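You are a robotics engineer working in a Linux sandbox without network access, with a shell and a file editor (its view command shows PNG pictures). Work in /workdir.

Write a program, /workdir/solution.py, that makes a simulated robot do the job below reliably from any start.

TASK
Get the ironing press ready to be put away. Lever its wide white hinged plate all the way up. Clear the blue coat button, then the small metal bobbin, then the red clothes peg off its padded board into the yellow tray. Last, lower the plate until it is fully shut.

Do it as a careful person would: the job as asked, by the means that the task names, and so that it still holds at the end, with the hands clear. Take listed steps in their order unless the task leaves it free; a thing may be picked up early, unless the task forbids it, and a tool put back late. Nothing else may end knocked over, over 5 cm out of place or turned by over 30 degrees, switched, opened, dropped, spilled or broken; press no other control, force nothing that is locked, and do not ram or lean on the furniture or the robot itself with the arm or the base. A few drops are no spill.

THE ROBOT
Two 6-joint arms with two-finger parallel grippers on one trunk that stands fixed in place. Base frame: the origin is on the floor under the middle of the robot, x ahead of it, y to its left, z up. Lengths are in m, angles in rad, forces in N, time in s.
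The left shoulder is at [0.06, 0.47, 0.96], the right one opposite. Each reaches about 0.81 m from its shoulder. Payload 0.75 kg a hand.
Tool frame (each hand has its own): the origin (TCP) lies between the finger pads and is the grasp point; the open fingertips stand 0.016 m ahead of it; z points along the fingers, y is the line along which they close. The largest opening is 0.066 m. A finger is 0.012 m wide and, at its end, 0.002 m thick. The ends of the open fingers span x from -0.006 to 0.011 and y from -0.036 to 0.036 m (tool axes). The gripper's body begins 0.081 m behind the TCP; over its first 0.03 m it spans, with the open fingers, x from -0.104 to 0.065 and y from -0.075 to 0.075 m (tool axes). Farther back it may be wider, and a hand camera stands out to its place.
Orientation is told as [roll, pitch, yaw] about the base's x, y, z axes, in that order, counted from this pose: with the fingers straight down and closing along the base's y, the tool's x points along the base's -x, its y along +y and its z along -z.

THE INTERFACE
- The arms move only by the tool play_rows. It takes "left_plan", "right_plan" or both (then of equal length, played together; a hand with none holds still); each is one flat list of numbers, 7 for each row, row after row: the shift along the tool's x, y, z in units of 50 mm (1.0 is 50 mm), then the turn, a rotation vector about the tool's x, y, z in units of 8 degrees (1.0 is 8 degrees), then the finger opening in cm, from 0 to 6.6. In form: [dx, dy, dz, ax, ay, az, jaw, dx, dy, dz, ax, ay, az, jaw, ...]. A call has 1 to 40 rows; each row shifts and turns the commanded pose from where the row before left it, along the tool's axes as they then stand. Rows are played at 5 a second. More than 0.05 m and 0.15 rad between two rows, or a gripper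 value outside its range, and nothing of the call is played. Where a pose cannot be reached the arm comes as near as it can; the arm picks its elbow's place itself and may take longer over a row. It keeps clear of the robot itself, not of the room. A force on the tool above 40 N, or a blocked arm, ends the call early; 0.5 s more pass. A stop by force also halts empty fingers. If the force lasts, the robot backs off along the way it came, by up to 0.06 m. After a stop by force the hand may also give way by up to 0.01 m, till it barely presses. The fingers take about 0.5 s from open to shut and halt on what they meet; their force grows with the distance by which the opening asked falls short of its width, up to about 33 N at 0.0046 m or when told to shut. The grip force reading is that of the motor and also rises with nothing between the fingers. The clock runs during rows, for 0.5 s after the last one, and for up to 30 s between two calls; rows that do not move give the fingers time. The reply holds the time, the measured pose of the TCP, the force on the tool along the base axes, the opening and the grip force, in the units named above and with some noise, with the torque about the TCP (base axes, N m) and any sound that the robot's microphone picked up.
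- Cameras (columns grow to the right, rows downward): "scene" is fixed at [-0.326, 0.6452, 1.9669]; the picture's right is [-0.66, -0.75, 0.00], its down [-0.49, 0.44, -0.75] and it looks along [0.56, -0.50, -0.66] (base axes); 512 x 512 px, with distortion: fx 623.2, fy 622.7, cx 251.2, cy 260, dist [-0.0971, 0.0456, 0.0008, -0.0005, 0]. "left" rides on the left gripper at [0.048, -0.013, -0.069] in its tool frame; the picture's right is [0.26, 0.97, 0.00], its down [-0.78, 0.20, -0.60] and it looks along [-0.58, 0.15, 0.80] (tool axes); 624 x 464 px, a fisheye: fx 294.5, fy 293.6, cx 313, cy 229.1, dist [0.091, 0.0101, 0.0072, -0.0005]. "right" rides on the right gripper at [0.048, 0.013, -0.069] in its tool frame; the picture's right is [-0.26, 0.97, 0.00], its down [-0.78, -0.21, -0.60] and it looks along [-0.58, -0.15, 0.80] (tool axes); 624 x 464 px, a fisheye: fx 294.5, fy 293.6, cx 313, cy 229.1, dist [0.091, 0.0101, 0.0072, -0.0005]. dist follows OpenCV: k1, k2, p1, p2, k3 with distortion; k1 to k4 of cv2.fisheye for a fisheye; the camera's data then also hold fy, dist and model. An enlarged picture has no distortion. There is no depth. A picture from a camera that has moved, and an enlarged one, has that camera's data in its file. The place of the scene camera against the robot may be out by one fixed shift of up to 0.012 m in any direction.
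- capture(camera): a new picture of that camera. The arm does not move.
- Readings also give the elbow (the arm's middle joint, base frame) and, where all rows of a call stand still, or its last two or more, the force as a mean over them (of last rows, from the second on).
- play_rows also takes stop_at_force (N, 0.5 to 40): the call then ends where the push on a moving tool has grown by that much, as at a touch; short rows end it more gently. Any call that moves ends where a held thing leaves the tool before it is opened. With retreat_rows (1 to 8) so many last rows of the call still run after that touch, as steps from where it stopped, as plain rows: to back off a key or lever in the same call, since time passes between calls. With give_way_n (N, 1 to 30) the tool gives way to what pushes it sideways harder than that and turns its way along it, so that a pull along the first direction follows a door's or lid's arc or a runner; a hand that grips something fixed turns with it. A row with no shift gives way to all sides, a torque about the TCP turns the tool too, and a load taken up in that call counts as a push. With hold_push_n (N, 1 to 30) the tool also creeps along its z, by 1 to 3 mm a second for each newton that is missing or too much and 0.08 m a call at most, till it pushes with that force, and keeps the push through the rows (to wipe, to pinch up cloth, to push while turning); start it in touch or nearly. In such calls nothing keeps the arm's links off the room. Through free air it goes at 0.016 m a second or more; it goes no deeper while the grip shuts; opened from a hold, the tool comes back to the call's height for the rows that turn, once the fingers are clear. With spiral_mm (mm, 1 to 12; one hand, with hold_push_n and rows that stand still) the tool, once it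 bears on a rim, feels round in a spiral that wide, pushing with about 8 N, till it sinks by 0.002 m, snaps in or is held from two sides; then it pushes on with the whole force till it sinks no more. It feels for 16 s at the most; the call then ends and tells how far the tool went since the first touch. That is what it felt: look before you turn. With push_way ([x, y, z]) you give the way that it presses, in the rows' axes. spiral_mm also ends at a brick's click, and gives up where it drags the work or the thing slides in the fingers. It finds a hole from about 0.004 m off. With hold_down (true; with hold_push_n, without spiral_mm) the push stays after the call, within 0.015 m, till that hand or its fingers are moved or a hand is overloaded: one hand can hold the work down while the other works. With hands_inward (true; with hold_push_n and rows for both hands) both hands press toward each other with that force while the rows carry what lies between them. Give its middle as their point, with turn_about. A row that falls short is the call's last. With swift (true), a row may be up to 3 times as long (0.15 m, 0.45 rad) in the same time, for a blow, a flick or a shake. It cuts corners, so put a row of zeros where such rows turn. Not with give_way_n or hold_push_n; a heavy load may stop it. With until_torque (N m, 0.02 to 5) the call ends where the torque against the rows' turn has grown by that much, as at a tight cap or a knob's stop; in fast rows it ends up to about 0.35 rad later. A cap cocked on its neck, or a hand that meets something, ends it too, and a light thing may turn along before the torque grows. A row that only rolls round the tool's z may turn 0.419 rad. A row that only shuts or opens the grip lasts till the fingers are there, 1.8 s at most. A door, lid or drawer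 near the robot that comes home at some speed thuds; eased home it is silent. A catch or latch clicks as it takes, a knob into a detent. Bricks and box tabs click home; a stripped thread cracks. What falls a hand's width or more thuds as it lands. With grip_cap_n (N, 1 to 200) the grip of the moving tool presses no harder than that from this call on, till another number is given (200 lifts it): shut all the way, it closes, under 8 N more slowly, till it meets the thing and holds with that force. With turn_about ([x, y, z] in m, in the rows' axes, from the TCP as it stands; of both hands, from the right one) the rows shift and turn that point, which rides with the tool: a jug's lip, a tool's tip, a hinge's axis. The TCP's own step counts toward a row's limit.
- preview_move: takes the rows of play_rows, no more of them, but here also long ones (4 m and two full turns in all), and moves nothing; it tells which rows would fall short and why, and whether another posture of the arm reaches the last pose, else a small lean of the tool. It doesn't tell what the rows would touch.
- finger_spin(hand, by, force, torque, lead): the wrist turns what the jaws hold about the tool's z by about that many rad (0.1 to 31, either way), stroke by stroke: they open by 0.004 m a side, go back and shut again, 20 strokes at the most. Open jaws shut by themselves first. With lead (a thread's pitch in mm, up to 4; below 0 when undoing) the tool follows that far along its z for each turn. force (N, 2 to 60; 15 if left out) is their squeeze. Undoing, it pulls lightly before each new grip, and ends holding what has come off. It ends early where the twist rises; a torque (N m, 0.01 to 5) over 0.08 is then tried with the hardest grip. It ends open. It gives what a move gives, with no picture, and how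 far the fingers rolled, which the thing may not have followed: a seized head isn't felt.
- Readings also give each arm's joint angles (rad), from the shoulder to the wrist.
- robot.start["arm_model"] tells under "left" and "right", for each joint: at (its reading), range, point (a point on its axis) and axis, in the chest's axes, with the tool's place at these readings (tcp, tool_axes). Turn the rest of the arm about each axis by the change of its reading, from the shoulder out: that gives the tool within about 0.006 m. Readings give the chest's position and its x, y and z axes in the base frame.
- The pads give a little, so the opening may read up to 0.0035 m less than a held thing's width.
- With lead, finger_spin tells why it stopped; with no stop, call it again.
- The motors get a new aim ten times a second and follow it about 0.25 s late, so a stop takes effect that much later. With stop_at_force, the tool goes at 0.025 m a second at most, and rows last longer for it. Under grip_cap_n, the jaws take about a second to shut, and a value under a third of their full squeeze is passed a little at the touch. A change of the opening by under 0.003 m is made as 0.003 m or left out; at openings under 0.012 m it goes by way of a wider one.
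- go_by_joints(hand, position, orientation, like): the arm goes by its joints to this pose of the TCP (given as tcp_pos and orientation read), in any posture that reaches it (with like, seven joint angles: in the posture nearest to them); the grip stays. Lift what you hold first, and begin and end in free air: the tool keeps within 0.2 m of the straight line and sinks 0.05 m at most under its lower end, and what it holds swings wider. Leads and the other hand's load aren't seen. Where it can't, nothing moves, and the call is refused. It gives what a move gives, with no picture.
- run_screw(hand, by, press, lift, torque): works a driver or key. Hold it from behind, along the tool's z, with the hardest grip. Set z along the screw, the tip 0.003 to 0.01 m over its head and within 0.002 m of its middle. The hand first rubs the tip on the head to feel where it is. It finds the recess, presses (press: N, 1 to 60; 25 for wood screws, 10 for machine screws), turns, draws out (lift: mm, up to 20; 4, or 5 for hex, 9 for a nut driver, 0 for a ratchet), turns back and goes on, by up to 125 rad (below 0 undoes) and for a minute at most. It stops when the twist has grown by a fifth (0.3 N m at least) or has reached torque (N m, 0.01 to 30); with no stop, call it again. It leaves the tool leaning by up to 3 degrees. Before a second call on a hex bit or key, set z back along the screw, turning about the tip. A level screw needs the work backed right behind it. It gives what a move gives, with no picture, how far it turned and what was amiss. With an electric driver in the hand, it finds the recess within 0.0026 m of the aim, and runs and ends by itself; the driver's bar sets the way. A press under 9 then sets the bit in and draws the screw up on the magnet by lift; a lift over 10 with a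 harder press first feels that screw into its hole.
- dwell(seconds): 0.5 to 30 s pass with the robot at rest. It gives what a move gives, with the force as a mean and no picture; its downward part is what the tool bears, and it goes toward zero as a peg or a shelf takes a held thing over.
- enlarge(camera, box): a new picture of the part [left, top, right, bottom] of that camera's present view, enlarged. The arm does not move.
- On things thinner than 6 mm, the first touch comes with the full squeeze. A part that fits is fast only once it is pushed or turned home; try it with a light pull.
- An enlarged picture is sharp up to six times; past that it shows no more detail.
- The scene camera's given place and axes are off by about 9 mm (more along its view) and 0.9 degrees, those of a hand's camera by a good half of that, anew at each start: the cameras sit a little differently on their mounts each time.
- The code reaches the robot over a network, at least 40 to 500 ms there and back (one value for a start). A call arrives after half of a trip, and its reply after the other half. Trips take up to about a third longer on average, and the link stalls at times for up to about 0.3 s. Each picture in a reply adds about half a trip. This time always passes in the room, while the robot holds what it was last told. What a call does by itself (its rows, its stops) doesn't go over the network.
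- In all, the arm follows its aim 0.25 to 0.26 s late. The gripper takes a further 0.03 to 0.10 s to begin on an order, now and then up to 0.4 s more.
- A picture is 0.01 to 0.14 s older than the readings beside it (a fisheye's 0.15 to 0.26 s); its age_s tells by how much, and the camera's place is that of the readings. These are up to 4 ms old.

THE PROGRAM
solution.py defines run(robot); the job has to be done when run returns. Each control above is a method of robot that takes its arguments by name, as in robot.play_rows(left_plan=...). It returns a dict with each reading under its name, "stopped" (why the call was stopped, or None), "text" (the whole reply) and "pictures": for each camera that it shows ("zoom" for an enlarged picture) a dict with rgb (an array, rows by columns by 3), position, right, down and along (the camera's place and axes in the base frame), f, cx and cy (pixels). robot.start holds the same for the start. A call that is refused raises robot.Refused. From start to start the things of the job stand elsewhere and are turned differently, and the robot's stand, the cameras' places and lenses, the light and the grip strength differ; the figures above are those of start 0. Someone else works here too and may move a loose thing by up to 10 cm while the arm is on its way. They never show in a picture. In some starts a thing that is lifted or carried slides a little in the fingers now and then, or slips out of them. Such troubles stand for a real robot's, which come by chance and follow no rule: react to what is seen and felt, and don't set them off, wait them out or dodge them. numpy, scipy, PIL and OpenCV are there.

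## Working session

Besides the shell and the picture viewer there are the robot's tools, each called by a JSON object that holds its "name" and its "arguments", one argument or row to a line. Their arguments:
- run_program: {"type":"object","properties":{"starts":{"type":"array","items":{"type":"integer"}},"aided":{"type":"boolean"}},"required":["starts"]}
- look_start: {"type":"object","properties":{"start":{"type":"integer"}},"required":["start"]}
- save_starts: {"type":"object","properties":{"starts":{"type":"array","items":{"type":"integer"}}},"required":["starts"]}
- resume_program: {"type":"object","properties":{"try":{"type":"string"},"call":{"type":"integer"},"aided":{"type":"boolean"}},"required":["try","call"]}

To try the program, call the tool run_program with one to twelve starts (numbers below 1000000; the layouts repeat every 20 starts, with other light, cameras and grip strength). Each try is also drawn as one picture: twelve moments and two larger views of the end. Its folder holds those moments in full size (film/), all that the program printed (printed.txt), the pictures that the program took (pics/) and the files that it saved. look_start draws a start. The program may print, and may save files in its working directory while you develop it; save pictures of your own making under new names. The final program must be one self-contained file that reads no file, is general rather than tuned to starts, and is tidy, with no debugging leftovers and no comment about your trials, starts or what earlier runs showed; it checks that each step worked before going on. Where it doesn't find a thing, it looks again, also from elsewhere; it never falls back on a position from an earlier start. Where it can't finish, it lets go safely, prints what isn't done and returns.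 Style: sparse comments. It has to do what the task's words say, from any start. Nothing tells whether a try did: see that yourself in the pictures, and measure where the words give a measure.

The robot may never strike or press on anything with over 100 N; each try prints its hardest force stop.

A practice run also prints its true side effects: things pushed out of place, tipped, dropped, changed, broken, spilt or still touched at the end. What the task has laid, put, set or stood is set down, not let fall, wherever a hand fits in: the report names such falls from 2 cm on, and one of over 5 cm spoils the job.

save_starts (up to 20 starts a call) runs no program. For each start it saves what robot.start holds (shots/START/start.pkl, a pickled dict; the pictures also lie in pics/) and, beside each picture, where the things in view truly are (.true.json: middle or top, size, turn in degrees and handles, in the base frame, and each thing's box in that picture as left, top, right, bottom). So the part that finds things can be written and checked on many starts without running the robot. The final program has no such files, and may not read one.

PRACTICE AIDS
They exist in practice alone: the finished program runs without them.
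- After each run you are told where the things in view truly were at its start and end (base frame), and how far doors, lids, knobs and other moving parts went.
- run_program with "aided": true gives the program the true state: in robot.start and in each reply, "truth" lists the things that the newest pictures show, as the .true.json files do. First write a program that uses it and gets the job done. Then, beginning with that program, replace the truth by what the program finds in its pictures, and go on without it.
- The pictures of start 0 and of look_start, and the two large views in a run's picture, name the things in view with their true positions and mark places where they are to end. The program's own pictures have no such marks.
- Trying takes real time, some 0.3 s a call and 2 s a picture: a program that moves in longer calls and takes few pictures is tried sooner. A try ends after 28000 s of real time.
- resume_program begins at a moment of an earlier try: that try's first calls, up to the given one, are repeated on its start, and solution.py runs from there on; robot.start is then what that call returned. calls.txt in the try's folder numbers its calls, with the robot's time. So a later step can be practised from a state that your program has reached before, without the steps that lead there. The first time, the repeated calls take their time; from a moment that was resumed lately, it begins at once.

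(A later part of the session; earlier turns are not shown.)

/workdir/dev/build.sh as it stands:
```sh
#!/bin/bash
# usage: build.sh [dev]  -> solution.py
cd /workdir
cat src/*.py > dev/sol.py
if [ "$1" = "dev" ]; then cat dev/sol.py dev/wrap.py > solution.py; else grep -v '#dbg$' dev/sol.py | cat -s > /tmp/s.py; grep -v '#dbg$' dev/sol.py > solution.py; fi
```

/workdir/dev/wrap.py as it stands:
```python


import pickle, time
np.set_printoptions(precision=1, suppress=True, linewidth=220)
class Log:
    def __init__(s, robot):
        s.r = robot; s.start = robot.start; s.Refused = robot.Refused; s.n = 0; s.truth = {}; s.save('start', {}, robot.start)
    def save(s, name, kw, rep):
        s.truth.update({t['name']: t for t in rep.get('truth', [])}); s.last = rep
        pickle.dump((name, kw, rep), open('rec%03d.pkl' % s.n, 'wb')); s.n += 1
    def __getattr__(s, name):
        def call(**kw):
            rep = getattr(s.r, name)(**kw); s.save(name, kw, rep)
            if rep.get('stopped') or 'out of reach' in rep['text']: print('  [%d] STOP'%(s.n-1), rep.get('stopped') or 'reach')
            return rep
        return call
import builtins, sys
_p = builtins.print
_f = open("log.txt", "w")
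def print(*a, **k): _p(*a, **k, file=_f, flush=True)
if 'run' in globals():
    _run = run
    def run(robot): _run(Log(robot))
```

{"name": "run_program", "arguments": {
  "starts": [56,57,58,59,60,61,62,63,64,65],
  "aided": false
}}

```text
start 56: the program ran to its end; ended at 253 s after 148 calls; force stops 0; side effects: none; picture: runs/032_start56/film.png
truly, at the start (base frame, m): ironing press plate middle [0.54, -0.04, 0.998], turned to 25.0 degrees (shut 0.0, open 60.0); coat button middle [0.47, -0.02, 0.887], turned 90.0 degrees; battery tray middle [0.34, 0.16, 0.811], turned 90.0 degrees; empty bobbin middle [0.46, 0.06, 0.891], turned 90.0 degrees; clothes peg middle [0.445, 0.15, 0.89], turned 90.0 degrees; sewing machine stitch dial middle [0.498, 0.53, 1.0], turned to 0.0 degrees (shut 0.0, open 180.0); red thread spool middle [0.59, 0.53, 1.106], turned 90.0 degrees; sewing machine handwheel middle [0.57, 0.468, 1.02], turned to 0.0 degrees (shut 0.0, open 360.0); sewing machine run switch middle [0.497, 0.53, 0.905], turned to -0.0 degrees (shut 0.0, open 50.0); bobbin winder spindle middle [0.58, 0.65, 1.083], turned to 0.0 degrees (shut 0.0, open 360.0); sewing machine winder switch middle [0.57, 0.71, 1.093], turned to -0.0 degrees (shut 0.0, open 50.0); sewing machine middle [0.545, 0.71, 0.97], turned -90.0 degrees
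truly, at the end (base frame, m): ironing press plate middle [0.536, -0.04, 0.921], turned to -0.0 degrees (shut 0.0, open 60.0); coat button middle [0.363, 0.137, 0.806], turned 121.0 degrees; battery tray middle [0.339, 0.16, 0.811], turned 90.0 degrees; empty bobbin middle [0.36, 0.185, 0.81], turned 134.0 degrees; clothes peg middle [0.328, 0.15, 0.809], turned 103.0 degrees
truly, parts that move: ironing press plate turns from 0 (shut) to 60 (open) degrees: 25 at the start, -0 to 60 on the way, -0 at the end; sewing machine stitch dial turns from 0 (shut) to 180 (open) degrees: 0 at the start, 0 to 0 on the way, 0 at the end; sewing machine handwheel turns from 0 (shut) to 360 (open) degrees: 0 at the start, 0 to 0 on the way, 0 at the end; sewing machine run switch turns from 0 (shut) to 50 (open) degrees: -0 at the start, -0 to -0 on the way, -0 at the end; bobbin winder spindle turns from 0 (shut) to 360 (open) degrees: 0 at the start, 0 to 0 on the way, 0 at the end; sewing machine winder switch turns from 0 (shut) to 50 (open) degrees: -0 at the start, -0 to -0 on the way, -0 at the end; ironing press heating shoe turns from -2 (shut) to 2 (open) degrees: 0.7 at the start, 0 to 1.2 on the way, 0 at the end; right sewing drawer slides from 0 (shut) to 320 (open) mm: 0 at the start, 0 to 0 on the way, 0 at the end
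Done: the button, the bobbin and the peg are in the tray, and the press is shut.

start 57: the program ran to its end; ended at 249 s after 145 calls; force stops 0; side effects: none; picture: runs/032_start57/film.png
truly, at the start (base frame, m): ironing press plate middle [0.54, -0.04, 0.998], turned to 25.0 degrees (shut 0.0, open 60.0); coat button middle [0.47, -0.02, 0.887], turned 90.0 degrees; battery tray middle [0.34, 0.16, 0.811], turned 90.0 degrees; empty bobbin middle [0.46, 0.06, 0.891], turned 90.0 degrees; clothes peg middle [0.445, 0.15, 0.89], turned 90.0 degrees; sewing machine stitch dial middle [0.498, 0.53, 1.0], turned to 0.0 degrees (shut 0.0, open 180.0); red thread spool middle [0.59, 0.53, 1.106], turned 90.0 degrees; sewing machine handwheel middle [0.57, 0.468, 1.02], turned to 0.0 degrees (shut 0.0, open 360.0); sewing machine run switch middle [0.497, 0.53, 0.905], turned to -0.0 degrees (shut 0.0, open 50.0); bobbin winder spindle middle [0.58, 0.65, 1.083], turned to 0.0 degrees (shut 0.0, open 360.0); sewing machine winder switch middle [0.57, 0.71, 1.093], turned to -0.0 degrees (shut 0.0, open 50.0); sewing machine middle [0.545, 0.71, 0.97], turned -90.0 degrees
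truly, at the end (base frame, m): ironing press plate middle [0.536, -0.04, 0.921], turned to -0.0 degrees (shut 0.0, open 60.0); coat button middle [0.36, 0.116, 0.806], turned 115.0 degrees; battery tray middle [0.342, 0.166, 0.811], turned 90.0 degrees; empty bobbin middle [0.362, 0.19, 0.81], turned 131.0 degrees; clothes peg middle [0.333, 0.181, 0.809], turned 116.0 degrees; sewing machine handwheel middle [0.57, 0.468, 1.02], turned to 0.0 degrees (shut 0.0, open 360.0)
truly, parts that move: ironing press plate turns from 0 (shut) to 60 (open) degrees: 25 at the start, -0 to 60 on the way, -0 at the end; sewing machine stitch dial turns from 0 (shut) to 180 (open) degrees: 0 at the start, 0 to 0 on the way, 0 at the end; sewing machine handwheel turns from 0 (shut) to 360 (open) degrees: 0 at the start, 0 to 0 on the way, 0 at the end; sewing machine run switch turns from 0 (shut) to 50 (open) degrees: -0 at the start, -0 to -0 on the way, -0 at the end; bobbin winder spindle turns from 0 (shut) to 360 (open) degrees: 0 at the start, 0 to 0 on the way, 0 at the end; sewing machine winder switch turns from 0 (shut) to 50 (open) degrees: -0 at the start, -0 to -0 on the way, -0 at the end; ironing press heating shoe turns from -2 (shut) to 2 (open) degrees: 0.7 at the start, -0 to 1.2 on the way, -0 at the end; right sewing drawer slides from 0 (shut) to 320 (open) mm: 0 at the start, 0 to 0 on the way, 0 at the end
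The blue coat button slipped and fell into the tray.
Done: the button, the bobbin and the peg are in the tray, and the press is shut.

start 58: the program ran to its end; ended at 252 s after 150 calls; force stops 0; side effects: none; picture: runs/032_start58/film.png
truly, at the start (base frame, m): ironing press plate middle [0.54, -0.04, 0.998], turned to 25.0 degrees (shut 0.0, open 60.0); coat button middle [0.47, -0.02, 0.887], turned 90.0 degrees; battery tray middle [0.34, 0.16, 0.811], turned 90.0 degrees; empty bobbin middle [0.46, 0.06, 0.891], turned 90.0 degrees; clothes peg middle [0.445, 0.15, 0.89], turned 90.0 degrees; sewing machine stitch dial middle [0.498, 0.53, 1.0], turned to 0.0 degrees (shut 0.0, open 180.0); red thread spool middle [0.59, 0.53, 1.106], turned 90.0 degrees; sewing machine handwheel middle [0.57, 0.468, 1.02], turned to 0.0 degrees (shut 0.0, open 360.0); sewing machine run switch middle [0.497, 0.53, 0.905], turned to -0.0 degrees (shut 0.0, open 50.0); bobbin winder spindle middle [0.58, 0.65, 1.083], turned to 0.0 degrees (shut 0.0, open 360.0); sewing machine middle [0.545, 0.71, 0.97], turned -90.0 degrees
truly, at the end (base frame, m): ironing press plate middle [0.536, -0.04, 0.921], turned to -0.0 degrees (shut 0.0, open 60.0); coat button middle [0.36, 0.131, 0.806], turned 115.0 degrees; battery tray middle [0.34, 0.163, 0.811], turned 90.0 degrees; empty bobbin middle [0.358, 0.189, 0.81], turned 131.0 degrees; clothes peg middle [0.324, 0.164, 0.809], turned 85.0 degrees
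truly, parts that move: ironing press plate turns from 0 (shut) to 60 (open) degrees: 25 at the start, -0 to 60 on the way, -0 at the end; sewing machine stitch dial turns from 0 (shut) to 180 (open) degrees: 0 at the start, 0 to 0 on the way, 0 at the end; sewing machine handwheel turns from 0 (shut) to 360 (open) degrees: 0 at the start, 0 to 0 on the way, 0 at the end; sewing machine run switch turns from 0 (shut) to 50 (open) degrees: -0 at the start, -0 to -0 on the way, -0 at the end; bobbin winder spindle turns from 0 (shut) to 360 (open) degrees: 0 at the start, 0 to 0 on the way, 0 at the end; ironing press heating shoe turns from -2 (shut) to 2 (open) degrees: 0.7 at the start, 0 to 1.2 on the way, 0 at the end; right sewing drawer slides from 0 (shut) to 320 (open) mm: 0 at the start, 0 to 0 on the way, 0 at the end; ironing press heat dial turns from 0 (shut) to 180 (open) degrees: 0 at the start, 0 to 0 on the way, 0 at the end
The blue coat button slipped and fell into the tray.
Done: the button, the bobbin and the peg are in the tray, and the press is shut.

start 59: the program ran to its end; ended at 317 s after 163 calls; force stops 0; side effects: none; picture: runs/032_start59/film.png
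truly, at the start (base frame, m): ironing press plate middle [0.54, -0.04, 0.998], turned to 25.0 degrees (shut 0.0, open 60.0); coat button middle [0.47, -0.02, 0.887], turned 90.0 degrees; battery tray middle [0.34, 0.16, 0.811], turned 90.0 degrees; empty bobbin middle [0.46, 0.06, 0.891], turned 90.0 degrees; clothes peg middle [0.445, 0.15, 0.89], turned 90.0 degrees; sewing machine stitch dial middle [0.498, 0.53, 1.0], turned to 0.0 degrees (shut 0.0, open 180.0); red thread spool middle [0.59, 0.53, 1.106], turned 90.0 degrees; sewing machine handwheel middle [0.57, 0.468, 1.02], turned to 0.0 degrees (shut 0.0, open 360.0); sewing machine run switch middle [0.497, 0.53, 0.905], turned to -0.0 degrees (shut 0.0, open 50.0); bobbin winder spindle middle [0.58, 0.65, 1.083], turned to 0.0 degrees (shut 0.0, open 360.0); sewing machine winder switch middle [0.57, 0.71, 1.093], turned to -0.0 degrees (shut 0.0, open 50.0); sewing machine middle [0.545, 0.71, 0.97], turned -90.0 degrees
truly, at the end (base frame, m): ironing press plate middle [0.536, -0.04, 0.921], turned to -0.0 degrees (shut 0.0, open 60.0); coat button middle [0.36, 0.142, 0.806], turned 89.0 degrees; battery tray middle [0.342, 0.166, 0.811], turned 90.0 degrees; empty bobbin middle [0.361, 0.19, 0.81], turned 132.0 degrees; clothes peg middle [0.328, 0.168, 0.809], turned 90.0 degrees
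truly, parts that move: ironing press plate turns from 0 (shut) to 60 (open) degrees: 25 at the start, -0 to 60 on the way, -0 at the end; sewing machine stitch dial turns from 0 (shut) to 180 (open) degrees: 0 at the start, 0 to 0 on the way, 0 at the end; sewing machine handwheel turns from 0 (shut) to 360 (open) degrees: 0 at the start, 0 to 0 on the way, 0 at the end; sewing machine run switch turns from 0 (shut) to 50 (open) degrees: -0 at the start, -0 to -0 on the way, -0 at the end; bobbin winder spindle turns from 0 (shut) to 360 (open) degrees: 0 at the start, 0 to 0 on the way, 0 at the end; sewing machine winder switch turns from 0 (shut) to 50 (open) degrees: -0 at the start, -0 to -0 on the way, -0 at the end; ironing press heating shoe turns from -2 (shut) to 2 (open) degrees: 0.7 at the start, 0 to 1.2 on the way, 0 at the end; right sewing drawer slides from 0 (shut) to 320 (open) mm: 0 at the start, 0 to 0 on the way, 0 at the end
Done: the button, the bobbin and the peg are in the tray, and the press is shut.

start 60: the program ran to its end; ended at 271 s after 164 calls; force stops 0; side effects: none; picture: runs/032_start60/film.png
truly, at the start (base frame, m): ironing press plate middle [0.59, 0.01, 0.998], turned to 25.0 degrees (shut 0.0, open 60.0); coat button middle [0.52, 0.03, 0.887], turned 90.0 degrees; battery tray middle [0.368, 0.245, 0.811], turned 89.0 degrees; empty bobbin middle [0.51, 0.11, 0.891], turned 90.0 degrees; clothes peg middle [0.495, 0.2, 0.89], turned 90.0 degrees; sewing machine stitch dial middle [0.548, 0.58, 1.0], turned to 0.0 degrees (shut 0.0, open 180.0); sewing machine handwheel middle [0.62, 0.518, 1.02], turned to 0.0 degrees (shut 0.0, open 360.0); red thread spool middle [0.64, 0.58, 1.106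], turned 90.0 degrees; sewing machine run switch middle [0.547, 0.58, 0.905], turned to -0.0 degrees (shut 0.0, open 50.0); bobbin winder spindle middle [0.63, 0.7, 1.083], turned to 0.0 degrees (shut 0.0, open 360.0)
truly, at the end (base frame, m): ironing press plate middle [0.586, 0.01, 0.921], turned to -0.0 degrees (shut 0.0, open 60.0); coat button middle [0.39, 0.268, 0.806], turned 99.0 degrees; battery tray middle [0.368, 0.243, 0.811], turned 89.0 degrees; empty bobbin middle [0.388, 0.211, 0.81], turned 77.0 degrees; clothes peg middle [0.361, 0.245, 0.809], turned 85.0 degrees
truly, parts that move: ironing press plate turns from 0 (shut) to 60 (open) degrees: 25 at the start, -0 to 60 on the way, -0 at the end; sewing machine stitch dial turns from 0 (shut) to 180 (open) degrees: 0 at the start, 0 to 0 on the way, 0 at the end; sewing machine handwheel turns from 0 (shut) to 360 (open) degrees: 0 at the start, 0 to 0 on the way, 0 at the end; sewing machine run switch turns from 0 (shut) to 50 (open) degrees: -0 at the start, -0 to -0 on the way, -0 at the end; bobbin winder spindle turns from 0 (shut) to 360 (open) degrees: 0 at the start, 0 to 0 on the way, 0 at the end; ironing press heating shoe turns from -2 (shut) to 2 (open) degrees: 0.7 at the start, 0 to 1.2 on the way, 0 at the end; right sewing drawer slides from 0 (shut) to 320 (open) mm: 0 at the start, 0 to 0 on the way, 0 at the end; ironing press heat dial turns from 0 (shut) to 180 (open) degrees: 0 at the start, 0 to 0 on the way, 0 at the end
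Done: the button, the bobbin and the peg are in the tray, and the press is shut.

start 61: the program ran to its end; ended at 293 s after 166 calls; force stops 0; side effects: none; picture: runs/032_start61/film.png
truly, at the start (base frame, m): ironing press plate middle [0.54, -0.04, 0.998], turned to 25.0 degrees (shut 0.0, open 60.0); coat button middle [0.47, -0.02, 0.887], turned 90.0 degrees; battery tray middle [0.326, 0.094, 0.811], turned -91.0 degrees; empty bobbin middle [0.46, 0.06, 0.891], turned 90.0 degrees; clothes peg middle [0.445, 0.15, 0.89], turned 90.0 degrees; sewing machine stitch dial middle [0.498, 0.53, 1.0], turned to 0.0 degrees (shut 0.0, open 180.0); red thread spool middle [0.59, 0.53, 1.106], turned 90.0 degrees; sewing machine handwheel middle [0.57, 0.468, 1.02], turned to 0.0 degrees (shut 0.0, open 360.0); sewing machine run switch middle [0.497, 0.53, 0.905], turned to -0.0 degrees (shut 0.0, open 50.0); bobbin winder spindle middle [0.58, 0.65, 1.083], turned to 0.0 degrees (shut 0.0, open 360.0); sewing machine winder switch middle [0.57, 0.71, 1.093], turned to -0.0 degrees (shut 0.0, open 50.0); sewing machine middle [0.545, 0.71, 0.97], turned -90.0 degrees
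truly, at the end (base frame, m): ironing press plate middle [0.536, -0.04, 0.921], turned to -0.0 degrees (shut 0.0, open 60.0); coat button middle [0.346, 0.065, 0.806], turned 64.0 degrees; battery tray middle [0.327, 0.101, 0.811], turned -90.0 degrees; empty bobbin middle [0.348, 0.124, 0.81], turned 125.0 degrees; clothes peg middle [0.312, 0.101, 0.809], turned 92.0 degrees; sewing machine handwheel middle [0.57, 0.468, 1.02], turned to 0.0 degrees (shut 0.0, open 360.0)
truly, parts that move: ironing press plate turns from 0 (shut) to 60 (open) degrees: 25 at the start, -0 to 60 on the way, -0 at the end; sewing machine stitch dial turns from 0 (shut) to 180 (open) degrees: 0 at the start, 0 to 0 on the way, 0 at the end; sewing machine handwheel turns from 0 (shut) to 360 (open) degrees: 0 at the start, 0 to 0 on the way, 0 at the end; sewing machine run switch turns from 0 (shut) to 50 (open) degrees: -0 at the start, -0 to -0 on the way, -0 at the end; bobbin winder spindle turns from 0 (shut) to 360 (open) degrees: 0 at the start, 0 to 0 on the way, 0 at the end; sewing machine winder switch turns from 0 (shut) to 50 (open) degrees: -0 at the start, -0 to -0 on the way, -0 at the end; ironing press heating shoe turns from -2 (shut) to 2 (open) degrees: 0.7 at the start, 0 to 1.3 on the way, 0 at the end; right sewing drawer slides from 0 (shut) to 320 (open) mm: 0 at the start, 0 to 0 on the way, 0 at the end
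Done: the button, the bobbin and the peg are in the tray, and the press is shut.

start 62: the program ran to its end; ended at 296 s after 170 calls; force stops 1, the hardest at 40 N; side effects: none; picture: runs/032_start62/film.png
truly, at the start (base frame, m): ironing press plate middle [0.59, -0.09, 0.998], turned to 25.0 degrees (shut 0.0, open 60.0); coat button middle [0.52, -0.07, 0.887], turned 90.0 degrees; battery tray middle [0.371, 0.149, 0.811], turned -84.0 degrees; empty bobbin middle [0.51, 0.01, 0.891], turned 90.0 degrees; clothes peg middle [0.495, 0.1, 0.89], turned 90.0 degrees; sewing machine stitch dial middle [0.548, 0.48, 1.0], turned to 0.0 degrees (shut 0.0, open 180.0); red thread spool middle [0.64, 0.48, 1.106], turned 90.0 degrees; sewing machine handwheel middle [0.62, 0.418, 1.02], turned to 0.0 degrees (shut 0.0, open 360.0); sewing machine run switch middle [0.547, 0.48, 0.905], turned to -0.0 degrees (shut 0.0, open 50.0); bobbin winder spindle middle [0.63, 0.6, 1.083], turned to 0.0 degrees (shut 0.0, open 360.0); sewing machine winder switch middle [0.62, 0.66, 1.093], turned to -0.0 degrees (shut 0.0, open 50.0); sewing machine middle [0.595, 0.66, 0.97], turned -90.0 degrees
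truly, at the end (base frame, m): ironing press plate middle [0.586, -0.09, 0.921], turned to -0.0 degrees (shut 0.0, open 60.0); coat button middle [0.391, 0.126, 0.806], turned 102.0 degrees; battery tray middle [0.372, 0.157, 0.811], turned -84.0 degrees; empty bobbin middle [0.389, 0.183, 0.81], turned 106.0 degrees; clothes peg middle [0.375, 0.153, 0.809], turned -179.0 degrees
truly, parts that move: ironing press plate turns from 0 (shut) to 60 (open) degrees: 25 at the start, -0 to 60 on the way, -0 at the end; sewing machine stitch dial turns from 0 (shut) to 180 (open) degrees: 0 at the start, 0 to 0 on the way, 0 at the end; sewing machine handwheel turns from 0 (shut) to 360 (open) degrees: 0 at the start, 0 to 0 on the way, 0 at the end; sewing machine run switch turns from 0 (shut) to 50 (open) degrees: -0 at the start, -0 to -0 on the way, -0 at the end; bobbin winder spindle turns from 0 (shut) to 360 (open) degrees: 0 at the start, 0 to 0 on the way, 0 at the end; sewing machine winder switch turns from 0 (shut) to 50 (open) degrees: -0 at the start, -0 to -0 on the way, -0 at the end; ironing press heating shoe turns from -2 (shut) to 2 (open) degrees: 0.7 at the start, 0 to 1.2 on the way, 0 at the end; ironing press heat dial turns from 0 (shut) to 180 (open) degrees: 0 at the start, 0 to 0 on the way, 0 at the end
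Done: the button, the bobbin and the peg are in the tray, and the press is shut.

start 63: the program ran to its end; ended at 257 s after 162 calls; force stops 0; side effects: none; picture: runs/032_start63/film.png
truly, at the start (base frame, m): ironing press plate middle [0.59, -0.04, 0.998], turned to 25.0 degrees (shut 0.0, open 60.0); coat button middle [0.52, -0.02, 0.887], turned 90.0 degrees; battery tray middle [0.369, 0.118, 0.811], turned -87.0 degrees; empty bobbin middle [0.51, 0.06, 0.891], turned 90.0 degrees; clothes peg middle [0.495, 0.15, 0.89], turned 90.0 degrees; sewing machine stitch dial middle [0.548, 0.53, 1.0], turned to 0.0 degrees (shut 0.0, open 180.0); red thread spool middle [0.64, 0.53, 1.106], turned 90.0 degrees; sewing machine handwheel middle [0.62, 0.468, 1.02], turned to 0.0 degrees (shut 0.0, open 360.0); sewing machine run switch middle [0.547, 0.53, 0.905], turned to -0.0 degrees (shut 0.0, open 50.0); bobbin winder spindle middle [0.63, 0.65, 1.083], turned to 0.0 degrees (shut 0.0, open 360.0); sewing machine winder switch middle [0.62, 0.71, 1.093], turned to -0.0 degrees (shut 0.0, open 50.0); sewing machine middle [0.595, 0.71, 0.97], turned -90.0 degrees
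truly, at the end (base frame, m): ironing press plate middle [0.586, -0.04, 0.921], turned to -0.0 degrees (shut 0.0, open 60.0); coat button middle [0.391, 0.093, 0.806], turned 98.0 degrees; battery tray middle [0.367, 0.125, 0.811], turned -87.0 degrees; empty bobbin middle [0.392, 0.157, 0.81], turned 92.0 degrees; clothes peg middle [0.367, 0.135, 0.809], turned 99.0 degrees
truly, parts that move: ironing press plate turns from 0 (shut) to 60 (open) degrees: 25 at the start, -0 to 60 on the way, -0 at the end; sewing machine stitch dial turns from 0 (shut) to 180 (open) degrees: 0 at the start, 0 to 0 on the way, 0 at the end; sewing machine handwheel turns from 0 (shut) to 360 (open) degrees: 0 at the start, 0 to 0 on the way, 0 at the end; sewing machine run switch turns from 0 (shut) to 50 (open) degrees: -0 at the start, -0 to -0 on the way, -0 at the end; bobbin winder spindle turns from 0 (shut) to 360 (open) degrees: 0 at the start, 0 to 0 on the way, 0 at the end; sewing machine winder switch turns from 0 (shut) to 50 (open) degrees: -0 at the start, -0 to -0 on the way, -0 at the end; ironing press heat dial turns from 0 (shut) to 180 (open) degrees: 0 at the start, 0 to 0 on the way, 0 at the end; ironing press heating shoe turns from -2 (shut) to 2 (open) degrees: 0.7 at the start, 0 to 1.2 on the way, 0 at the end
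Done: the button, the bobbin and the peg are in the tray, and the press is shut.

start 64: the program ran to its end; ended at 255 s after 161 calls; force stops 0; side effects: none; picture: runs/032_start64/film.png
truly, at the start (base frame, m): ironing press plate middle [0.59, -0.04, 0.998], turned to 25.0 degrees (shut 0.0, open 60.0); coat button middle [0.52, -0.02, 0.887], turned 90.0 degrees; battery tray middle [0.374, 0.195, 0.811], turned -87.0 degrees; empty bobbin middle [0.51, 0.06, 0.891], turned 90.0 degrees; clothes peg middle [0.495, 0.15, 0.89], turned 90.0 degrees; sewing machine stitch dial middle [0.548, 0.53, 1.0], turned to 0.0 degrees (shut 0.0, open 180.0); sewing machine handwheel middle [0.62, 0.468, 1.02], turned to 0.0 degrees (shut 0.0, open 360.0); red thread spool middle [0.64, 0.53, 1.106], turned 90.0 degrees; sewing machine run switch middle [0.547, 0.53, 0.905], turned to -0.0 degrees (shut 0.0, open 50.0); bobbin winder spindle middle [0.63, 0.65, 1.083], turned to 0.0 degrees (shut 0.0, open 360.0); sewing machine winder switch middle [0.62, 0.71, 1.093], turned to -0.0 degrees (shut 0.0, open 50.0); sewing machine middle [0.595, 0.71, 0.97], turned -90.0 degrees
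truly, at the end (base frame, m): ironing press plate middle [0.586, -0.04, 0.921], turned to -0.0 degrees (shut 0.0, open 60.0); coat button middle [0.39, 0.179, 0.806], turned 96.0 degrees; battery tray middle [0.378, 0.207, 0.811], turned -86.0 degrees; empty bobbin middle [0.395, 0.234, 0.81], turned 106.0 degrees; clothes peg middle [0.381, 0.207, 0.809], turned -177.0 degrees
truly, parts that move: ironing press plate turns from 0 (shut) to 60 (open) degrees: 25 at the start, -0 to 60 on the way, -0 at the end; sewing machine stitch dial turns from 0 (shut) to 180 (open) degrees: 0 at the start, 0 to 0 on the way, 0 at the end; sewing machine handwheel turns from 0 (shut) to 360 (open) degrees: 0 at the start, 0 to 0 on the way, 0 at the end; sewing machine run switch turns from 0 (shut) to 50 (open) degrees: -0 at the start, -0 to -0 on the way, -0 at the end; bobbin winder spindle turns from 0 (shut) to 360 (open) degrees: 0 at the start, 0 to 0 on the way, 0 at the end; sewing machine winder switch turns from 0 (shut) to 50 (open) degrees: -0 at the start, -0 to -0 on the way, -0 at the end; ironing press heat dial turns from 0 (shut) to 180 (open) degrees: 0 at the start, 0 to 0 on the way, 0 at the end; ironing press heating shoe turns from -2 (shut) to 2 (open) degrees: 0.7 at the start, 0 to 1.2 on the way, 0 at the end
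Done: the button, the bobbin and the peg are in the tray, and the press is shut.

start 65: the program ran to its end; ended at 501 s after 272 calls; force stops 0; side effects: none; picture: runs/032_start65/film.png
truly, at the start (base frame, m): ironing press plate middle [0.59, -0.09, 0.998], turned to 25.0 degrees (shut 0.0, open 60.0); coat button middle [0.52, -0.07, 0.887], turned 90.0 degrees; battery tray middle [0.374, 0.211, 0.811], turned -88.0 degrees; empty bobbin middle [0.51, 0.01, 0.891], turned 90.0 degrees; clothes peg middle [0.495, 0.1, 0.89], turned 90.0 degrees; sewing machine stitch dial middle [0.548, 0.48, 1.0], turned to 0.0 degrees (shut 0.0, open 180.0); red thread spool middle [0.64, 0.48, 1.106], turned 90.0 degrees; sewing machine handwheel middle [0.62, 0.418, 1.02], turned to 0.0 degrees (shut 0.0, open 360.0); sewing machine run switch middle [0.547, 0.48, 0.905], turned to -0.0 degrees (shut 0.0, open 50.0); bobbin winder spindle middle [0.63, 0.6, 1.083], turned to 0.0 degrees (shut 0.0, open 360.0); sewing machine winder switch middle [0.62, 0.66, 1.093], turned to -0.0 degrees (shut 0.0, open 50.0); sewing machine middle [0.595, 0.66, 0.97], turned -90.0 degrees
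truly, at the end (base frame, m): ironing press plate middle [0.586, -0.09, 0.921], turned to -0.0 degrees (shut 0.0, open 60.0); coat button middle [0.389, 0.184, 0.806], turned 36.0 degrees; battery tray middle [0.372, 0.213, 0.811], turned -88.0 degrees; empty bobbin middle [0.392, 0.239, 0.81], turned 150.0 degrees; clothes peg middle [0.356, 0.204, 0.809], turned 83.0 degrees
truly, parts that move: ironing press plate turns from 0 (shut) to 60 (open) degrees: 25 at the start, -0 to 60 on the way, -0 at the end; sewing machine stitch dial turns from 0 (shut) to 180 (open) degrees: 0 at the start, 0 to 0 on the way, 0 at the end; sewing machine handwheel turns from 0 (shut) to 360 (open) degrees: 0 at the start, 0 to 0 on the way, 0 at the end; sewing machine run switch turns from 0 (shut) to 50 (open) degrees: -0 at the start, -0 to -0 on the way, -0 at the end; bobbin winder spindle turns from 0 (shut) to 360 (open) degrees: 0 at the start, 0 to 0 on the way, 0 at the end; sewing machine winder switch turns from 0 (shut) to 50 (open) degrees: -0 at the start, -0 to -0 on the way, -0 at the end; ironing press heating shoe turns from -2 (shut) to 2 (open) degrees: 0.7 at the start, 0 to 2.2 on the way, 0 at the end; ironing press heat dial turns from 0 (shut) to 180 (open) degrees: 0 at the start, 0 to 0 on the way, 0 at the end
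Done: the button, the bobbin and the peg are in the tray, and the press is shut.
```

```bash
cd /workdir && cp solution.py dev/solution_032.py && rm -rf dev/src_032 && cp -r src dev/src_032; cat dev/t60.py; ls runs/032_start57; head -c 1500 runs/032_start57/calls.txt; grep -n "left the tool" runs/032_start*/calls.txt | cut -c1-250
```

```text
import pickle, sys, numpy as np
run=sys.argv[1]
for i in range(int(sys.argv[2]), int(sys.argv[3])):
    name,kw,r=pickle.load(open('/workdir/runs/%s/rec%03d.pkl'%(run,i),'rb'))
    if name!='play_rows': print(i,name); continue
    n=len(kw.get('left_plan',[]))//7
    print(i,n,{k:v for k,v in kw.items() if 'plan' not in k},'t',r.get('t'),np.round(r['left_tcp_pos'],3),r['left_width'],r['left_gripper_force'],r['stopped'], r['text'][-90:].replace('\n',' | ') if r['stopped'] else '')
calls.txt
film
film.png
pics
printed.txt
solution.py
1 2.9 s play_rows
2 3.0 s capture
3 5.9 s play_rows
4 6.0 s capture
5 13.8 s play_rows
6 14.0 s capture
7 16.2 s play_rows
8 17.5 s play_rows
9 20.1 s play_rows
10 21.4 s play_rows
11 22.8 s play_rows
12 22.9 s capture
13 24.8 s play_rows
14 26.6 s play_rows
15 28.2 s play_rows
16 29.9 s play_rows
17 31.7 s play_rows
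18 33.4 s play_rows
19 35.1 s play_rows
20 36.9 s play_rows
21 38.5 s play_rows
22 38.8 s capture
23 40.7 s play_rows
24 40.9 s capture
25 42.8 s play_rows
26 43.0 s capture
27 44.8 s play_rows
28 45.0 s capture
29 46.9 s play_rows
30 47.1 s capture
31 49.0 s play_rows
32 49.3 s capture
33 51.2 s play_rows
34 51.4 s capture
35 53.6 s play_rows
36 53.8 s capture
37 54.9 s play_rows
38 56.8 s play_rows
39 58.9 s play_rows
40 60.8 s play_rows
41 64.9 s play_rows
42 65.1 s capture
43 67.4 s play_rows
44 69.5 s play_rows
45 69.7 s capture
46 74.4 s play_rows
47 75.7 s play_rows
48 76.8 s play_rows
49 77.9 s play_rows
50 78.1 s capture
51 79.8 s play_rows
52 81.0 s play_rows
53 82.1 s play_rows
54 83.2 s play_rows
55 85.7 s play_rows
56 86.0 s capture
57 87.7 s play_rows
58 88.8 s play_rows
59 89.9 s play_rows
60 91.0 s play_rows
61 94.1 s play_rows
62 94.3 s capture
63 96.6 s play_rows
64 97.8 s play_rows
65 100.0 s play_rows
66 107.3 s play_rows
67 108.2 s play_rows
68 109.7 s play_rows
69 111.2 s play_rows
70 113.8 s play_rows
71 115.5 s play_rows
72 115.7 s capture
73 118.5 s play_rows
74 118.7 s capture
75 122.7 s play_rows
76 123.8 s play_rows
77 124.0 s capture
```

```bash
cd /workdir && for s in 57 58 59 65; do echo "== $s"; cat runs/032_start$s/printed.txt; ls runs/032_start$s/pics | grep png | tr '\n' ' '; echo; done; sed -n 40,90p runs/032_start58/calls.txt | tr '\n' ';'; cat dev/mont.py
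```

```text
== 57
The blue coat button slipped and fell into the tray.
Done: the button, the bobbin and the peg are in the tray, and the press is shut.
000_left.png 000_right.png 000_scene.png 002_left.png 005_right.png 008_right.png 015_left.png 028_left.png 030_left.png 033_left.png 035_left.png 037_left.png 040_left.png 042_left.png 044_left.png 052_left.png 056_left.png 062_left.png 070_left.png 077_left.png 090_left.png 092_left.png 096_left.png 103_left.png 109_left.png 113_left.png 120_left.png 123_left.png 125_left.png 128_left.png 135_left.png 138_left.png 145_left.png 147_left.png 149_left.png 159_left.png 175_left.png 
== 58
The blue coat button slipped and fell into the tray.
Done: the button, the bobbin and the peg are in the tray, and the press is shut.
000_left.png 000_right.png 000_scene.png 002_left.png 005_right.png 008_right.png 015_left.png 029_left.png 031_left.png 033_left.png 036_left.png 038_left.png 040_left.png 043_left.png 050_left.png 054_left.png 060_left.png 064_left.png 071_left.png 084_left.png 086_left.png 090_left.png 096_left.png 102_left.png 109_left.png 116_left.png 118_left.png 120_left.png 127_left.png 133_left.png 137_left.png 144_left.png 146_left.png 148_left.png 162_left.png 180_left.png 
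== 59
Done: the button, the bobbin and the peg are in the tray, and the press is shut.
000_left.png 000_right.png 000_scene.png 002_left.png 005_right.png 008_right.png 015_left.png 030_left.png 032_left.png 035_left.png 037_left.png 040_left.png 042_left.png 045_left.png 053_left.png 057_left.png 061_left.png 068_left.png 077_left.png 082_left.png 089_left.png 096_left.png 103_left.png 110_left.png 112_left.png 115_left.png 122_left.png 128_left.png 131_left.png 138_left.png 140_left.png 143_left.png 148_left.png 154_left.png 158_left.png 164_left.png 167_left.png 169_left.png 181_left.png 197_left.png 
== 65
Done: the button, the bobbin and the peg are in the tray, and the press is shut.
000_left.png 000_right.png 000_scene.png 002_left.png 005_right.png 008_right.png 014_left.png 029_left.png 031_left.png 033_left.png 036_left.png 038_left.png 041_left.png 043_left.png 045_left.png 053_left.png 057_left.png 063_left.png 067_left.png 075_right.png 082_right.png 090_right.png 097_right.png 110_left.png 112_left.png 115_left.png 121_left.png 128_left.png 135_left.png 142_left.png 153_left.png 156_left.png 159_left.png 167_left.png 169_left.png 173_left.png 176_left.png 182_left.png 186_left.png 193_left.png 195_left.png 198_left.png 202_left.png 210_left.png 215_left.png 221_left.png 228_left.png 234_left.png 240_left.png 244_left.png 250_left.png 253_left.png 257_left.png 262_left.png 268_left.png 273_left.png 275_left.png 280_left.png 286_left.png 288_left.png 290_left.png 299_left.png 314_left.png 
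40 61.6 s play_rows;41 61.7 s capture;42 64.0 s play_rows;43 66.0 s play_rows;44 66.1 s capture;45 70.8 s play_rows;46 71.8 s play_rows;47 72.9 s play_rows;48 73.9 s play_rows;49 74.0 s capture;50 75.7 s play_rows;51 77.7 s play_rows;52 77.9 s capture;53 79.5 s play_rows;54 80.5 s play_rows;55 81.5 s play_rows;56 82.6 s play_rows;57 85.3 s play_rows;58 85.4 s capture;59 87.8 s play_rows;60 89.0 s play_rows;61 90.9 s play_rows;62 98.5 s play_rows;63 99.5 s play_rows;64 100.9 s play_rows;65 102.3 s play_rows;66 104.9 s play_rows;67 106.5 s play_rows;68 106.7 s capture;69 109.3 s play_rows;70 109.4 s capture;71 113.5 s play_rows;72 114.5 s play_rows;73 114.6 s capture;74 116.1 s play_rows;75 117.1 s play_rows;76 118.1 s play_rows;77 120.2 s play_rows;78 120.3 s capture;79 122.7 s play_rows;80 124.0 s play_rows;81 126.0 s play_rows;82 132.2 s play_rows;83 132.4 s capture;84 134.2 s play_rows;85 135.3 s play_rows;86 136.3 s play_rows;87 137.6 s play_rows;88 139.4 s play_rows;89 139.6 s capture;90 140.5 s play_rows;import sys, pickle, numpy as np, cv2, glob
run=glob.glob('runs/%s*'%sys.argv[1])[0]; ids=[int(a) for a in sys.argv[2].split(',')]
cols=int(sys.argv[3]) if len(sys.argv)>3 else 3; w=int(sys.argv[4]) if len(sys.argv)>4 else 468
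ims=[]
for i in ids:
    n,kw,r=pickle.load(open(f'{run}/rec{i:03d}.pkl','rb'))
    for c,p in r['pictures'].items():
        im=np.zeros((w*464//624,w,3),np.uint8); s=min(w/p['rgb'].shape[1],im.shape[0]/p['rgb'].shape[0])
        a=cv2.resize(p['rgb'],None,fx=s,fy=s,interpolation=cv2.INTER_AREA)[:im.shape[0],:w]; im[:a.shape[0],:a.shape[1]]=a
        cv2.putText(im,f'{i} {c}',(5,18),0,0.6,(255,255,0),2); ims.append(im)
while len(ims)%cols: ims.append(np.zeros_like(ims[0]))
cv2.imwrite('pics/v.png',np.vstack([np.hstack(ims[i:i+cols]) for i in range(0,len(ims),cols)])[:,:,::-1])
```

View /workdir/runs/032_start57/film.png

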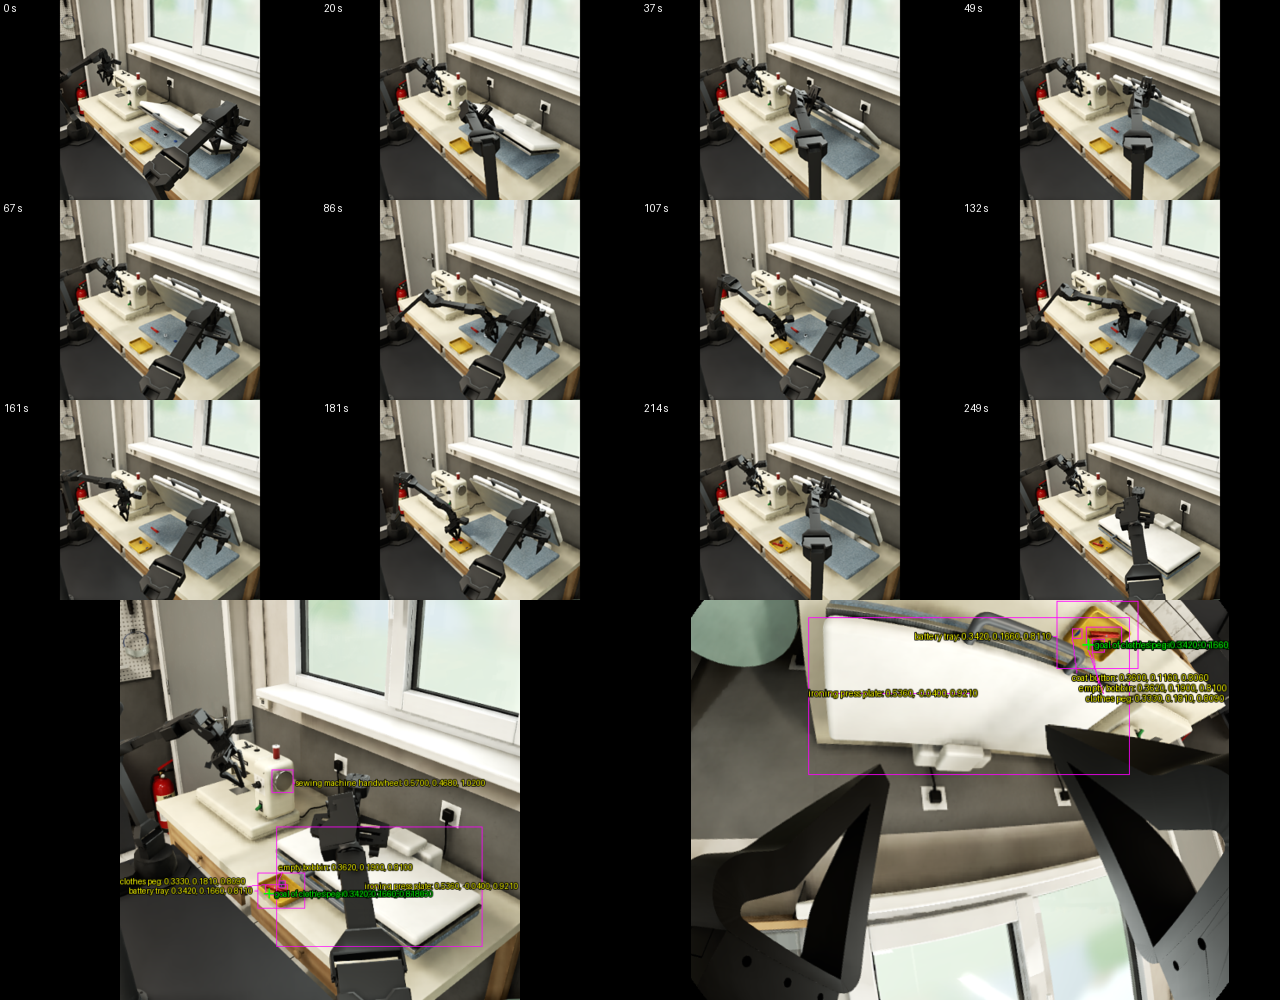

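```bash
cd /workdir && bash dev/build.sh dev; cat dev/s3.sh
```

```text
#!/bin/bash
grep -a "INJECT\|STOP\|RESYNC\|NOT ABOVE\|LOST\|set down\|   down \|landed\|width\|^blue\|^metal\|^red\|Stopped\|Done" /workdir/runs/$1/log.txt | cut -c1-${2:-110}
```

{"name": "run_program", "arguments": {
  "starts": [57,58,65],
  "aided": true
}}

```text
start 57: the program ran to its end; ended at 259 s after 150 calls; force stops 0; side effects: none; picture: runs/033_start57/film.png
truly, at the start (base frame, m): ironing press plate middle [0.54, -0.04, 0.998], turned to 25.0 degrees (shut 0.0, open 60.0); coat button middle [0.47, -0.02, 0.887], turned 90.0 degrees; battery tray middle [0.34, 0.16, 0.811], turned 90.0 degrees; empty bobbin middle [0.46, 0.06, 0.891], turned 90.0 degrees; clothes peg middle [0.445, 0.15, 0.89], turned 90.0 degrees; sewing machine stitch dial middle [0.498, 0.53, 1.0], turned to 0.0 degrees (shut 0.0, open 180.0); red thread spool middle [0.59, 0.53, 1.106], turned 90.0 degrees; sewing machine handwheel middle [0.57, 0.468, 1.02], turned to 0.0 degrees (shut 0.0, open 360.0); sewing machine run switch middle [0.497, 0.53, 0.905], turned to -0.0 degrees (shut 0.0, open 50.0); bobbin winder spindle middle [0.58, 0.65, 1.083], turned to 0.0 degrees (shut 0.0, open 360.0); sewing machine winder switch middle [0.57, 0.71, 1.093], turned to -0.0 degrees (shut 0.0, open 50.0); sewing machine middle [0.545, 0.71, 0.97], turned -90.0 degrees
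truly, at the end (base frame, m): ironing press plate middle [0.536, -0.04, 0.921], turned to -0.0 degrees (shut 0.0, open 60.0); coat button middle [0.365, 0.148, 0.806], turned 118.0 degrees; battery tray middle [0.34, 0.173, 0.811], turned 91.0 degrees; empty bobbin middle [0.362, 0.199, 0.81], turned 132.0 degrees; clothes peg middle [0.343, 0.175, 0.809], turned 176.0 degrees
truly, parts that move: ironing press plate turns from 0 (shut) to 60 (open) degrees: 25 at the start, -0 to 60 on the way, -0 at the end; sewing machine stitch dial turns from 0 (shut) to 180 (open) degrees: 0 at the start, 0 to 0 on the way, 0 at the end; sewing machine handwheel turns from 0 (shut) to 360 (open) degrees: 0 at the start, 0 to 0 on the way, 0 at the end; sewing machine run switch turns from 0 (shut) to 50 (open) degrees: -0 at the start, -0 to -0 on the way, -0 at the end; bobbin winder spindle turns from 0 (shut) to 360 (open) degrees: 0 at the start, 0 to 0 on the way, 0 at the end; sewing machine winder switch turns from 0 (shut) to 50 (open) degrees: -0 at the start, -0 to -0 on the way, -0 at the end; ironing press heating shoe turns from -2 (shut) to 2 (open) degrees: 0.7 at the start, 0 to 1.2 on the way, 0 at the end; right sewing drawer slides from 0 (shut) to 320 (open) mm: 0 at the start, 0 to 0 on the way, 0 at the end

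start 58: the program ran to its end; ended at 251 s after 147 calls; force stops 0; side effects: coat button was let fall 4 cm into its place; picture: runs/033_start58/film.png
truly, at the start (base frame, m): ironing press plate middle [0.54, -0.04, 0.998], turned to 25.0 degrees (shut 0.0, open 60.0); coat button middle [0.47, -0.02, 0.887], turned 90.0 degrees; battery tray middle [0.34, 0.16, 0.811], turned 90.0 degrees; empty bobbin middle [0.46, 0.06, 0.891], turned 90.0 degrees; clothes peg middle [0.445, 0.15, 0.89], turned 90.0 degrees; sewing machine stitch dial middle [0.498, 0.53, 1.0], turned to 0.0 degrees (shut 0.0, open 180.0); red thread spool middle [0.59, 0.53, 1.106], turned 90.0 degrees; sewing machine handwheel middle [0.57, 0.468, 1.02], turned to 0.0 degrees (shut 0.0, open 360.0); sewing machine run switch middle [0.497, 0.53, 0.905], turned to -0.0 degrees (shut 0.0, open 50.0); bobbin winder spindle middle [0.58, 0.65, 1.083], turned to 0.0 degrees (shut 0.0, open 360.0); sewing machine middle [0.545, 0.71, 0.97], turned -90.0 degrees
truly, at the end (base frame, m): ironing press plate middle [0.536, -0.04, 0.921], turned to -0.0 degrees (shut 0.0, open 60.0); coat button middle [0.369, 0.132, 0.806], turned 124.0 degrees; battery tray middle [0.339, 0.164, 0.811], turned 90.0 degrees; empty bobbin middle [0.355, 0.19, 0.81], turned 135.0 degrees; clothes peg middle [0.329, 0.164, 0.809], turned 100.0 degrees
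truly, parts that move: ironing press plate turns from 0 (shut) to 60 (open) degrees: 25 at the start, -0 to 60 on the way, -0 at the end; sewing machine stitch dial turns from 0 (shut) to 180 (open) degrees: 0 at the start, 0 to 0 on the way, 0 at the end; sewing machine handwheel turns from 0 (shut) to 360 (open) degrees: 0 at the start, 0 to 0 on the way, 0 at the end; sewing machine run switch turns from 0 (shut) to 50 (open) degrees: -0 at the start, -0 to -0 on the way, -0 at the end; bobbin winder spindle turns from 0 (shut) to 360 (open) degrees: 0 at the start, 0 to 0 on the way, 0 at the end; ironing press heating shoe turns from -2 (shut) to 2 (open) degrees: 0.7 at the start, -0 to 1.2 on the way, -0 at the end; right sewing drawer slides from 0 (shut) to 320 (open) mm: 0 at the start, 0 to 0 on the way, 0 at the end; ironing press heat dial turns from 0 (shut) to 180 (open) degrees: 0 at the start, 0 to 0 on the way, 0 at the end

start 65: the program ran to its end; ended at 317 s after 169 calls; force stops 0; side effects: none; picture: runs/033_start65/film.png
truly, at the start (base frame, m): ironing press plate middle [0.59, -0.09, 0.998], turned to 25.0 degrees (shut 0.0, open 60.0); coat button middle [0.52, -0.07, 0.887], turned 90.0 degrees; battery tray middle [0.374, 0.211, 0.811], turned -88.0 degrees; empty bobbin middle [0.51, 0.01, 0.891], turned 90.0 degrees; clothes peg middle [0.495, 0.1, 0.89], turned 90.0 degrees; sewing machine stitch dial middle [0.548, 0.48, 1.0], turned to 0.0 degrees (shut 0.0, open 180.0); red thread spool middle [0.64, 0.48, 1.106], turned 90.0 degrees; sewing machine handwheel middle [0.62, 0.418, 1.02], turned to 0.0 degrees (shut 0.0, open 360.0); sewing machine run switch middle [0.547, 0.48, 0.905], turned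 to -0.0 degrees (shut 0.0, open 50.0); bobbin winder spindle middle [0.63, 0.6, 1.083], turned to 0.0 degrees (shut 0.0, open 360.0); sewing machine winder switch middle [0.62, 0.66, 1.093], turned to -0.0 degrees (shut 0.0, open 50.0); sewing machine middle [0.595, 0.66, 0.97], turned -90.0 degrees
truly, at the end (base frame, m): ironing press plate middle [0.586, -0.09, 0.921], turned to -0.0 degrees (shut 0.0, open 60.0); coat button middle [0.399, 0.248, 0.806], turned 173.0 degrees; battery tray middle [0.373, 0.216, 0.811], turned -88.0 degrees; empty bobbin middle [0.397, 0.185, 0.81], turned 76.0 degrees; clothes peg middle [0.368, 0.221, 0.809], turned 98.0 degrees
truly, parts that move: ironing press plate turns from 0 (shut) to 60 (open) degrees: 25 at the start, -0 to 60 on the way, -0 at the end; sewing machine stitch dial turns from 0 (shut) to 180 (open) degrees: 0 at the start, 0 to 0 on the way, 0 at the end; sewing machine handwheel turns from 0 (shut) to 360 (open) degrees: 0 at the start, 0 to 0 on the way, 0 at the end; sewing machine run switch turns from 0 (shut) to 50 (open) degrees: -0 at the start, -0 to -0 on the way, -0 at the end; bobbin winder spindle turns from 0 (shut) to 360 (open) degrees: 0 at the start, 0 to 0 on the way, 0 at the end; sewing machine winder switch turns from 0 (shut) to 50 (open) degrees: -0 at the start, -0 to -0 on the way, -0 at the end; ironing press heating shoe turns from -2 (shut) to 2 (open) degrees: 0.7 at the start, 0 to 1.4 on the way, 0 at the end; ironing press heat dial turns from 0 (shut) to 180 (open) degrees: 0 at the start, 0 to 0 on the way, 0 at the end
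```

```bash
cd /workdir && bash dev/build.sh && for s in 57 58 65; do echo "== $s"; bash dev/s3.sh 033_start$s 150; done
```

```text
== 57
blue coat button left -51 24 0.4
   landed: along -3.0 across -0.3 miss [-0.4 -0.1  0. ]
   landed: along -0.3 across -0.7 miss [ 1.3 -0.3  0. ]
   width 0.0204
   set down in the tray [-170.1  175.3  -81. ] [-25. -19.] -19 24 0.9 0.0204
   down True 0.0204 [0.92, 0.38, 1.97, -0.46, 0.49, 0.99]
metal bobbin left -46 12 0.0
   landed: along 0.2 across -1.8 miss [1.1 0.9 0. ]
   width 0.0202
   set down in the tray [-169.4  234.3  -81. ] [ 25. -19.] -3 16 0.9 0.0202
   down True 0.0202 [0.81, 0.32, 2.03, -0.28, 0.59, 0.98]
red clothes peg left 268 12 0.6
   landed: along 0.6 across -3.6 miss [3.1 0.5 0. ]
   landed: along -3.0 across 0.9 miss [-1.  -2.5  0. ]
   width 0.0132
   set down in the tray [-188.2  214.5  -81. ] [0. 0.] -2 8 2.6 0.0132
   down True 0.0132 [0.83, 0.36, 1.94, -0.1, 0.73, 0.87]
Done: the button, the bobbin and the peg are in the tray, and the press is shut.
== 58
blue coat button left -50 24 0.4
   landed: along -6.8 across -0.9 miss [2.  1.3 0. ]
   landed: along -0.4 across 1.1 miss [-1.1 -0.5  0. ]
   width 0.0205
   set down in the tray [-171.3  175.6  -81. ] [25. 19.] -18 24 0.9 0.0205
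  [65] STOP stopped in row 23 (left hand): the held thing left the tool; the commanded pose is now the measured one
   LOST IT
metal bobbin left -45 12 0.0
   landed: along -0.2 across 1.7 miss [-1.1 -1.8  0. ]
   width 0.0202
   set down in the tray [-169.3  226.1  -81. ] [-25.  19.] -3 16 0.9 0.0202
   down True 0.0202 [0.85, 0.34, 2.0, -0.31, 0.62, 1.09]
red clothes peg left 270 12 0.6
   landed: along -0.9 across -1.7 miss [ 1.2 -0.4  0. ]
   width 0.0131
   set down in the tray [-200.5  206.   -81. ] [ -0. -11.] -78 8 2.3 0.0131
   down True 0.0131 [0.81, 0.37, 1.93, 0.13, 0.74, -0.58]
Done: the button, the bobbin and the peg are in the tray, and the press is shut.
== 65
blue coat button left -50 48 1.7
   landed: along -5.7 across -6.4 miss [3.6 3.8 0. ]
   landed: along 1.8 across 2.5 miss [-2.1 -1.7  0. ]
   width 0.0203
   set down in the tray [-187.   336.5  -81. ] [ 34. -19.] 36 32 1.3 0.0203
   down True 0.0203 [0.86, 0.42, 1.97, -0.78, 0.85, 2.06]
metal bobbin left -46 28 0.6
   landed: along -0.6 across -0.4 miss [-0.3  1.4  0. ]
   width 0.0202
   set down in the tray [-185.3  273.3  -81. ] [-34. -19.] -38 16 0.7 0.0202
   down True 0.0189 [0.72, 0.38, 1.93, -0.03, 0.53, 0.08]
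red clothes peg left 267 16 0.8
   landed: along 2.3 across -3.1 miss [3.7 2.6 0. ]
   landed: along -1.9 across 1.8 miss [-1.9 -1.8  0. ]
   width 0.0131
   set down in the tray [-216.2  307.   -81. ] [-0. 11.] -83 16 0.7 0.0131
   down True 0.0131 [0.58, 0.31, 2.06, 0.38, 0.61, -1.15]
Done: the button, the bobbin and the peg are in the tray, and the press is shut.
```

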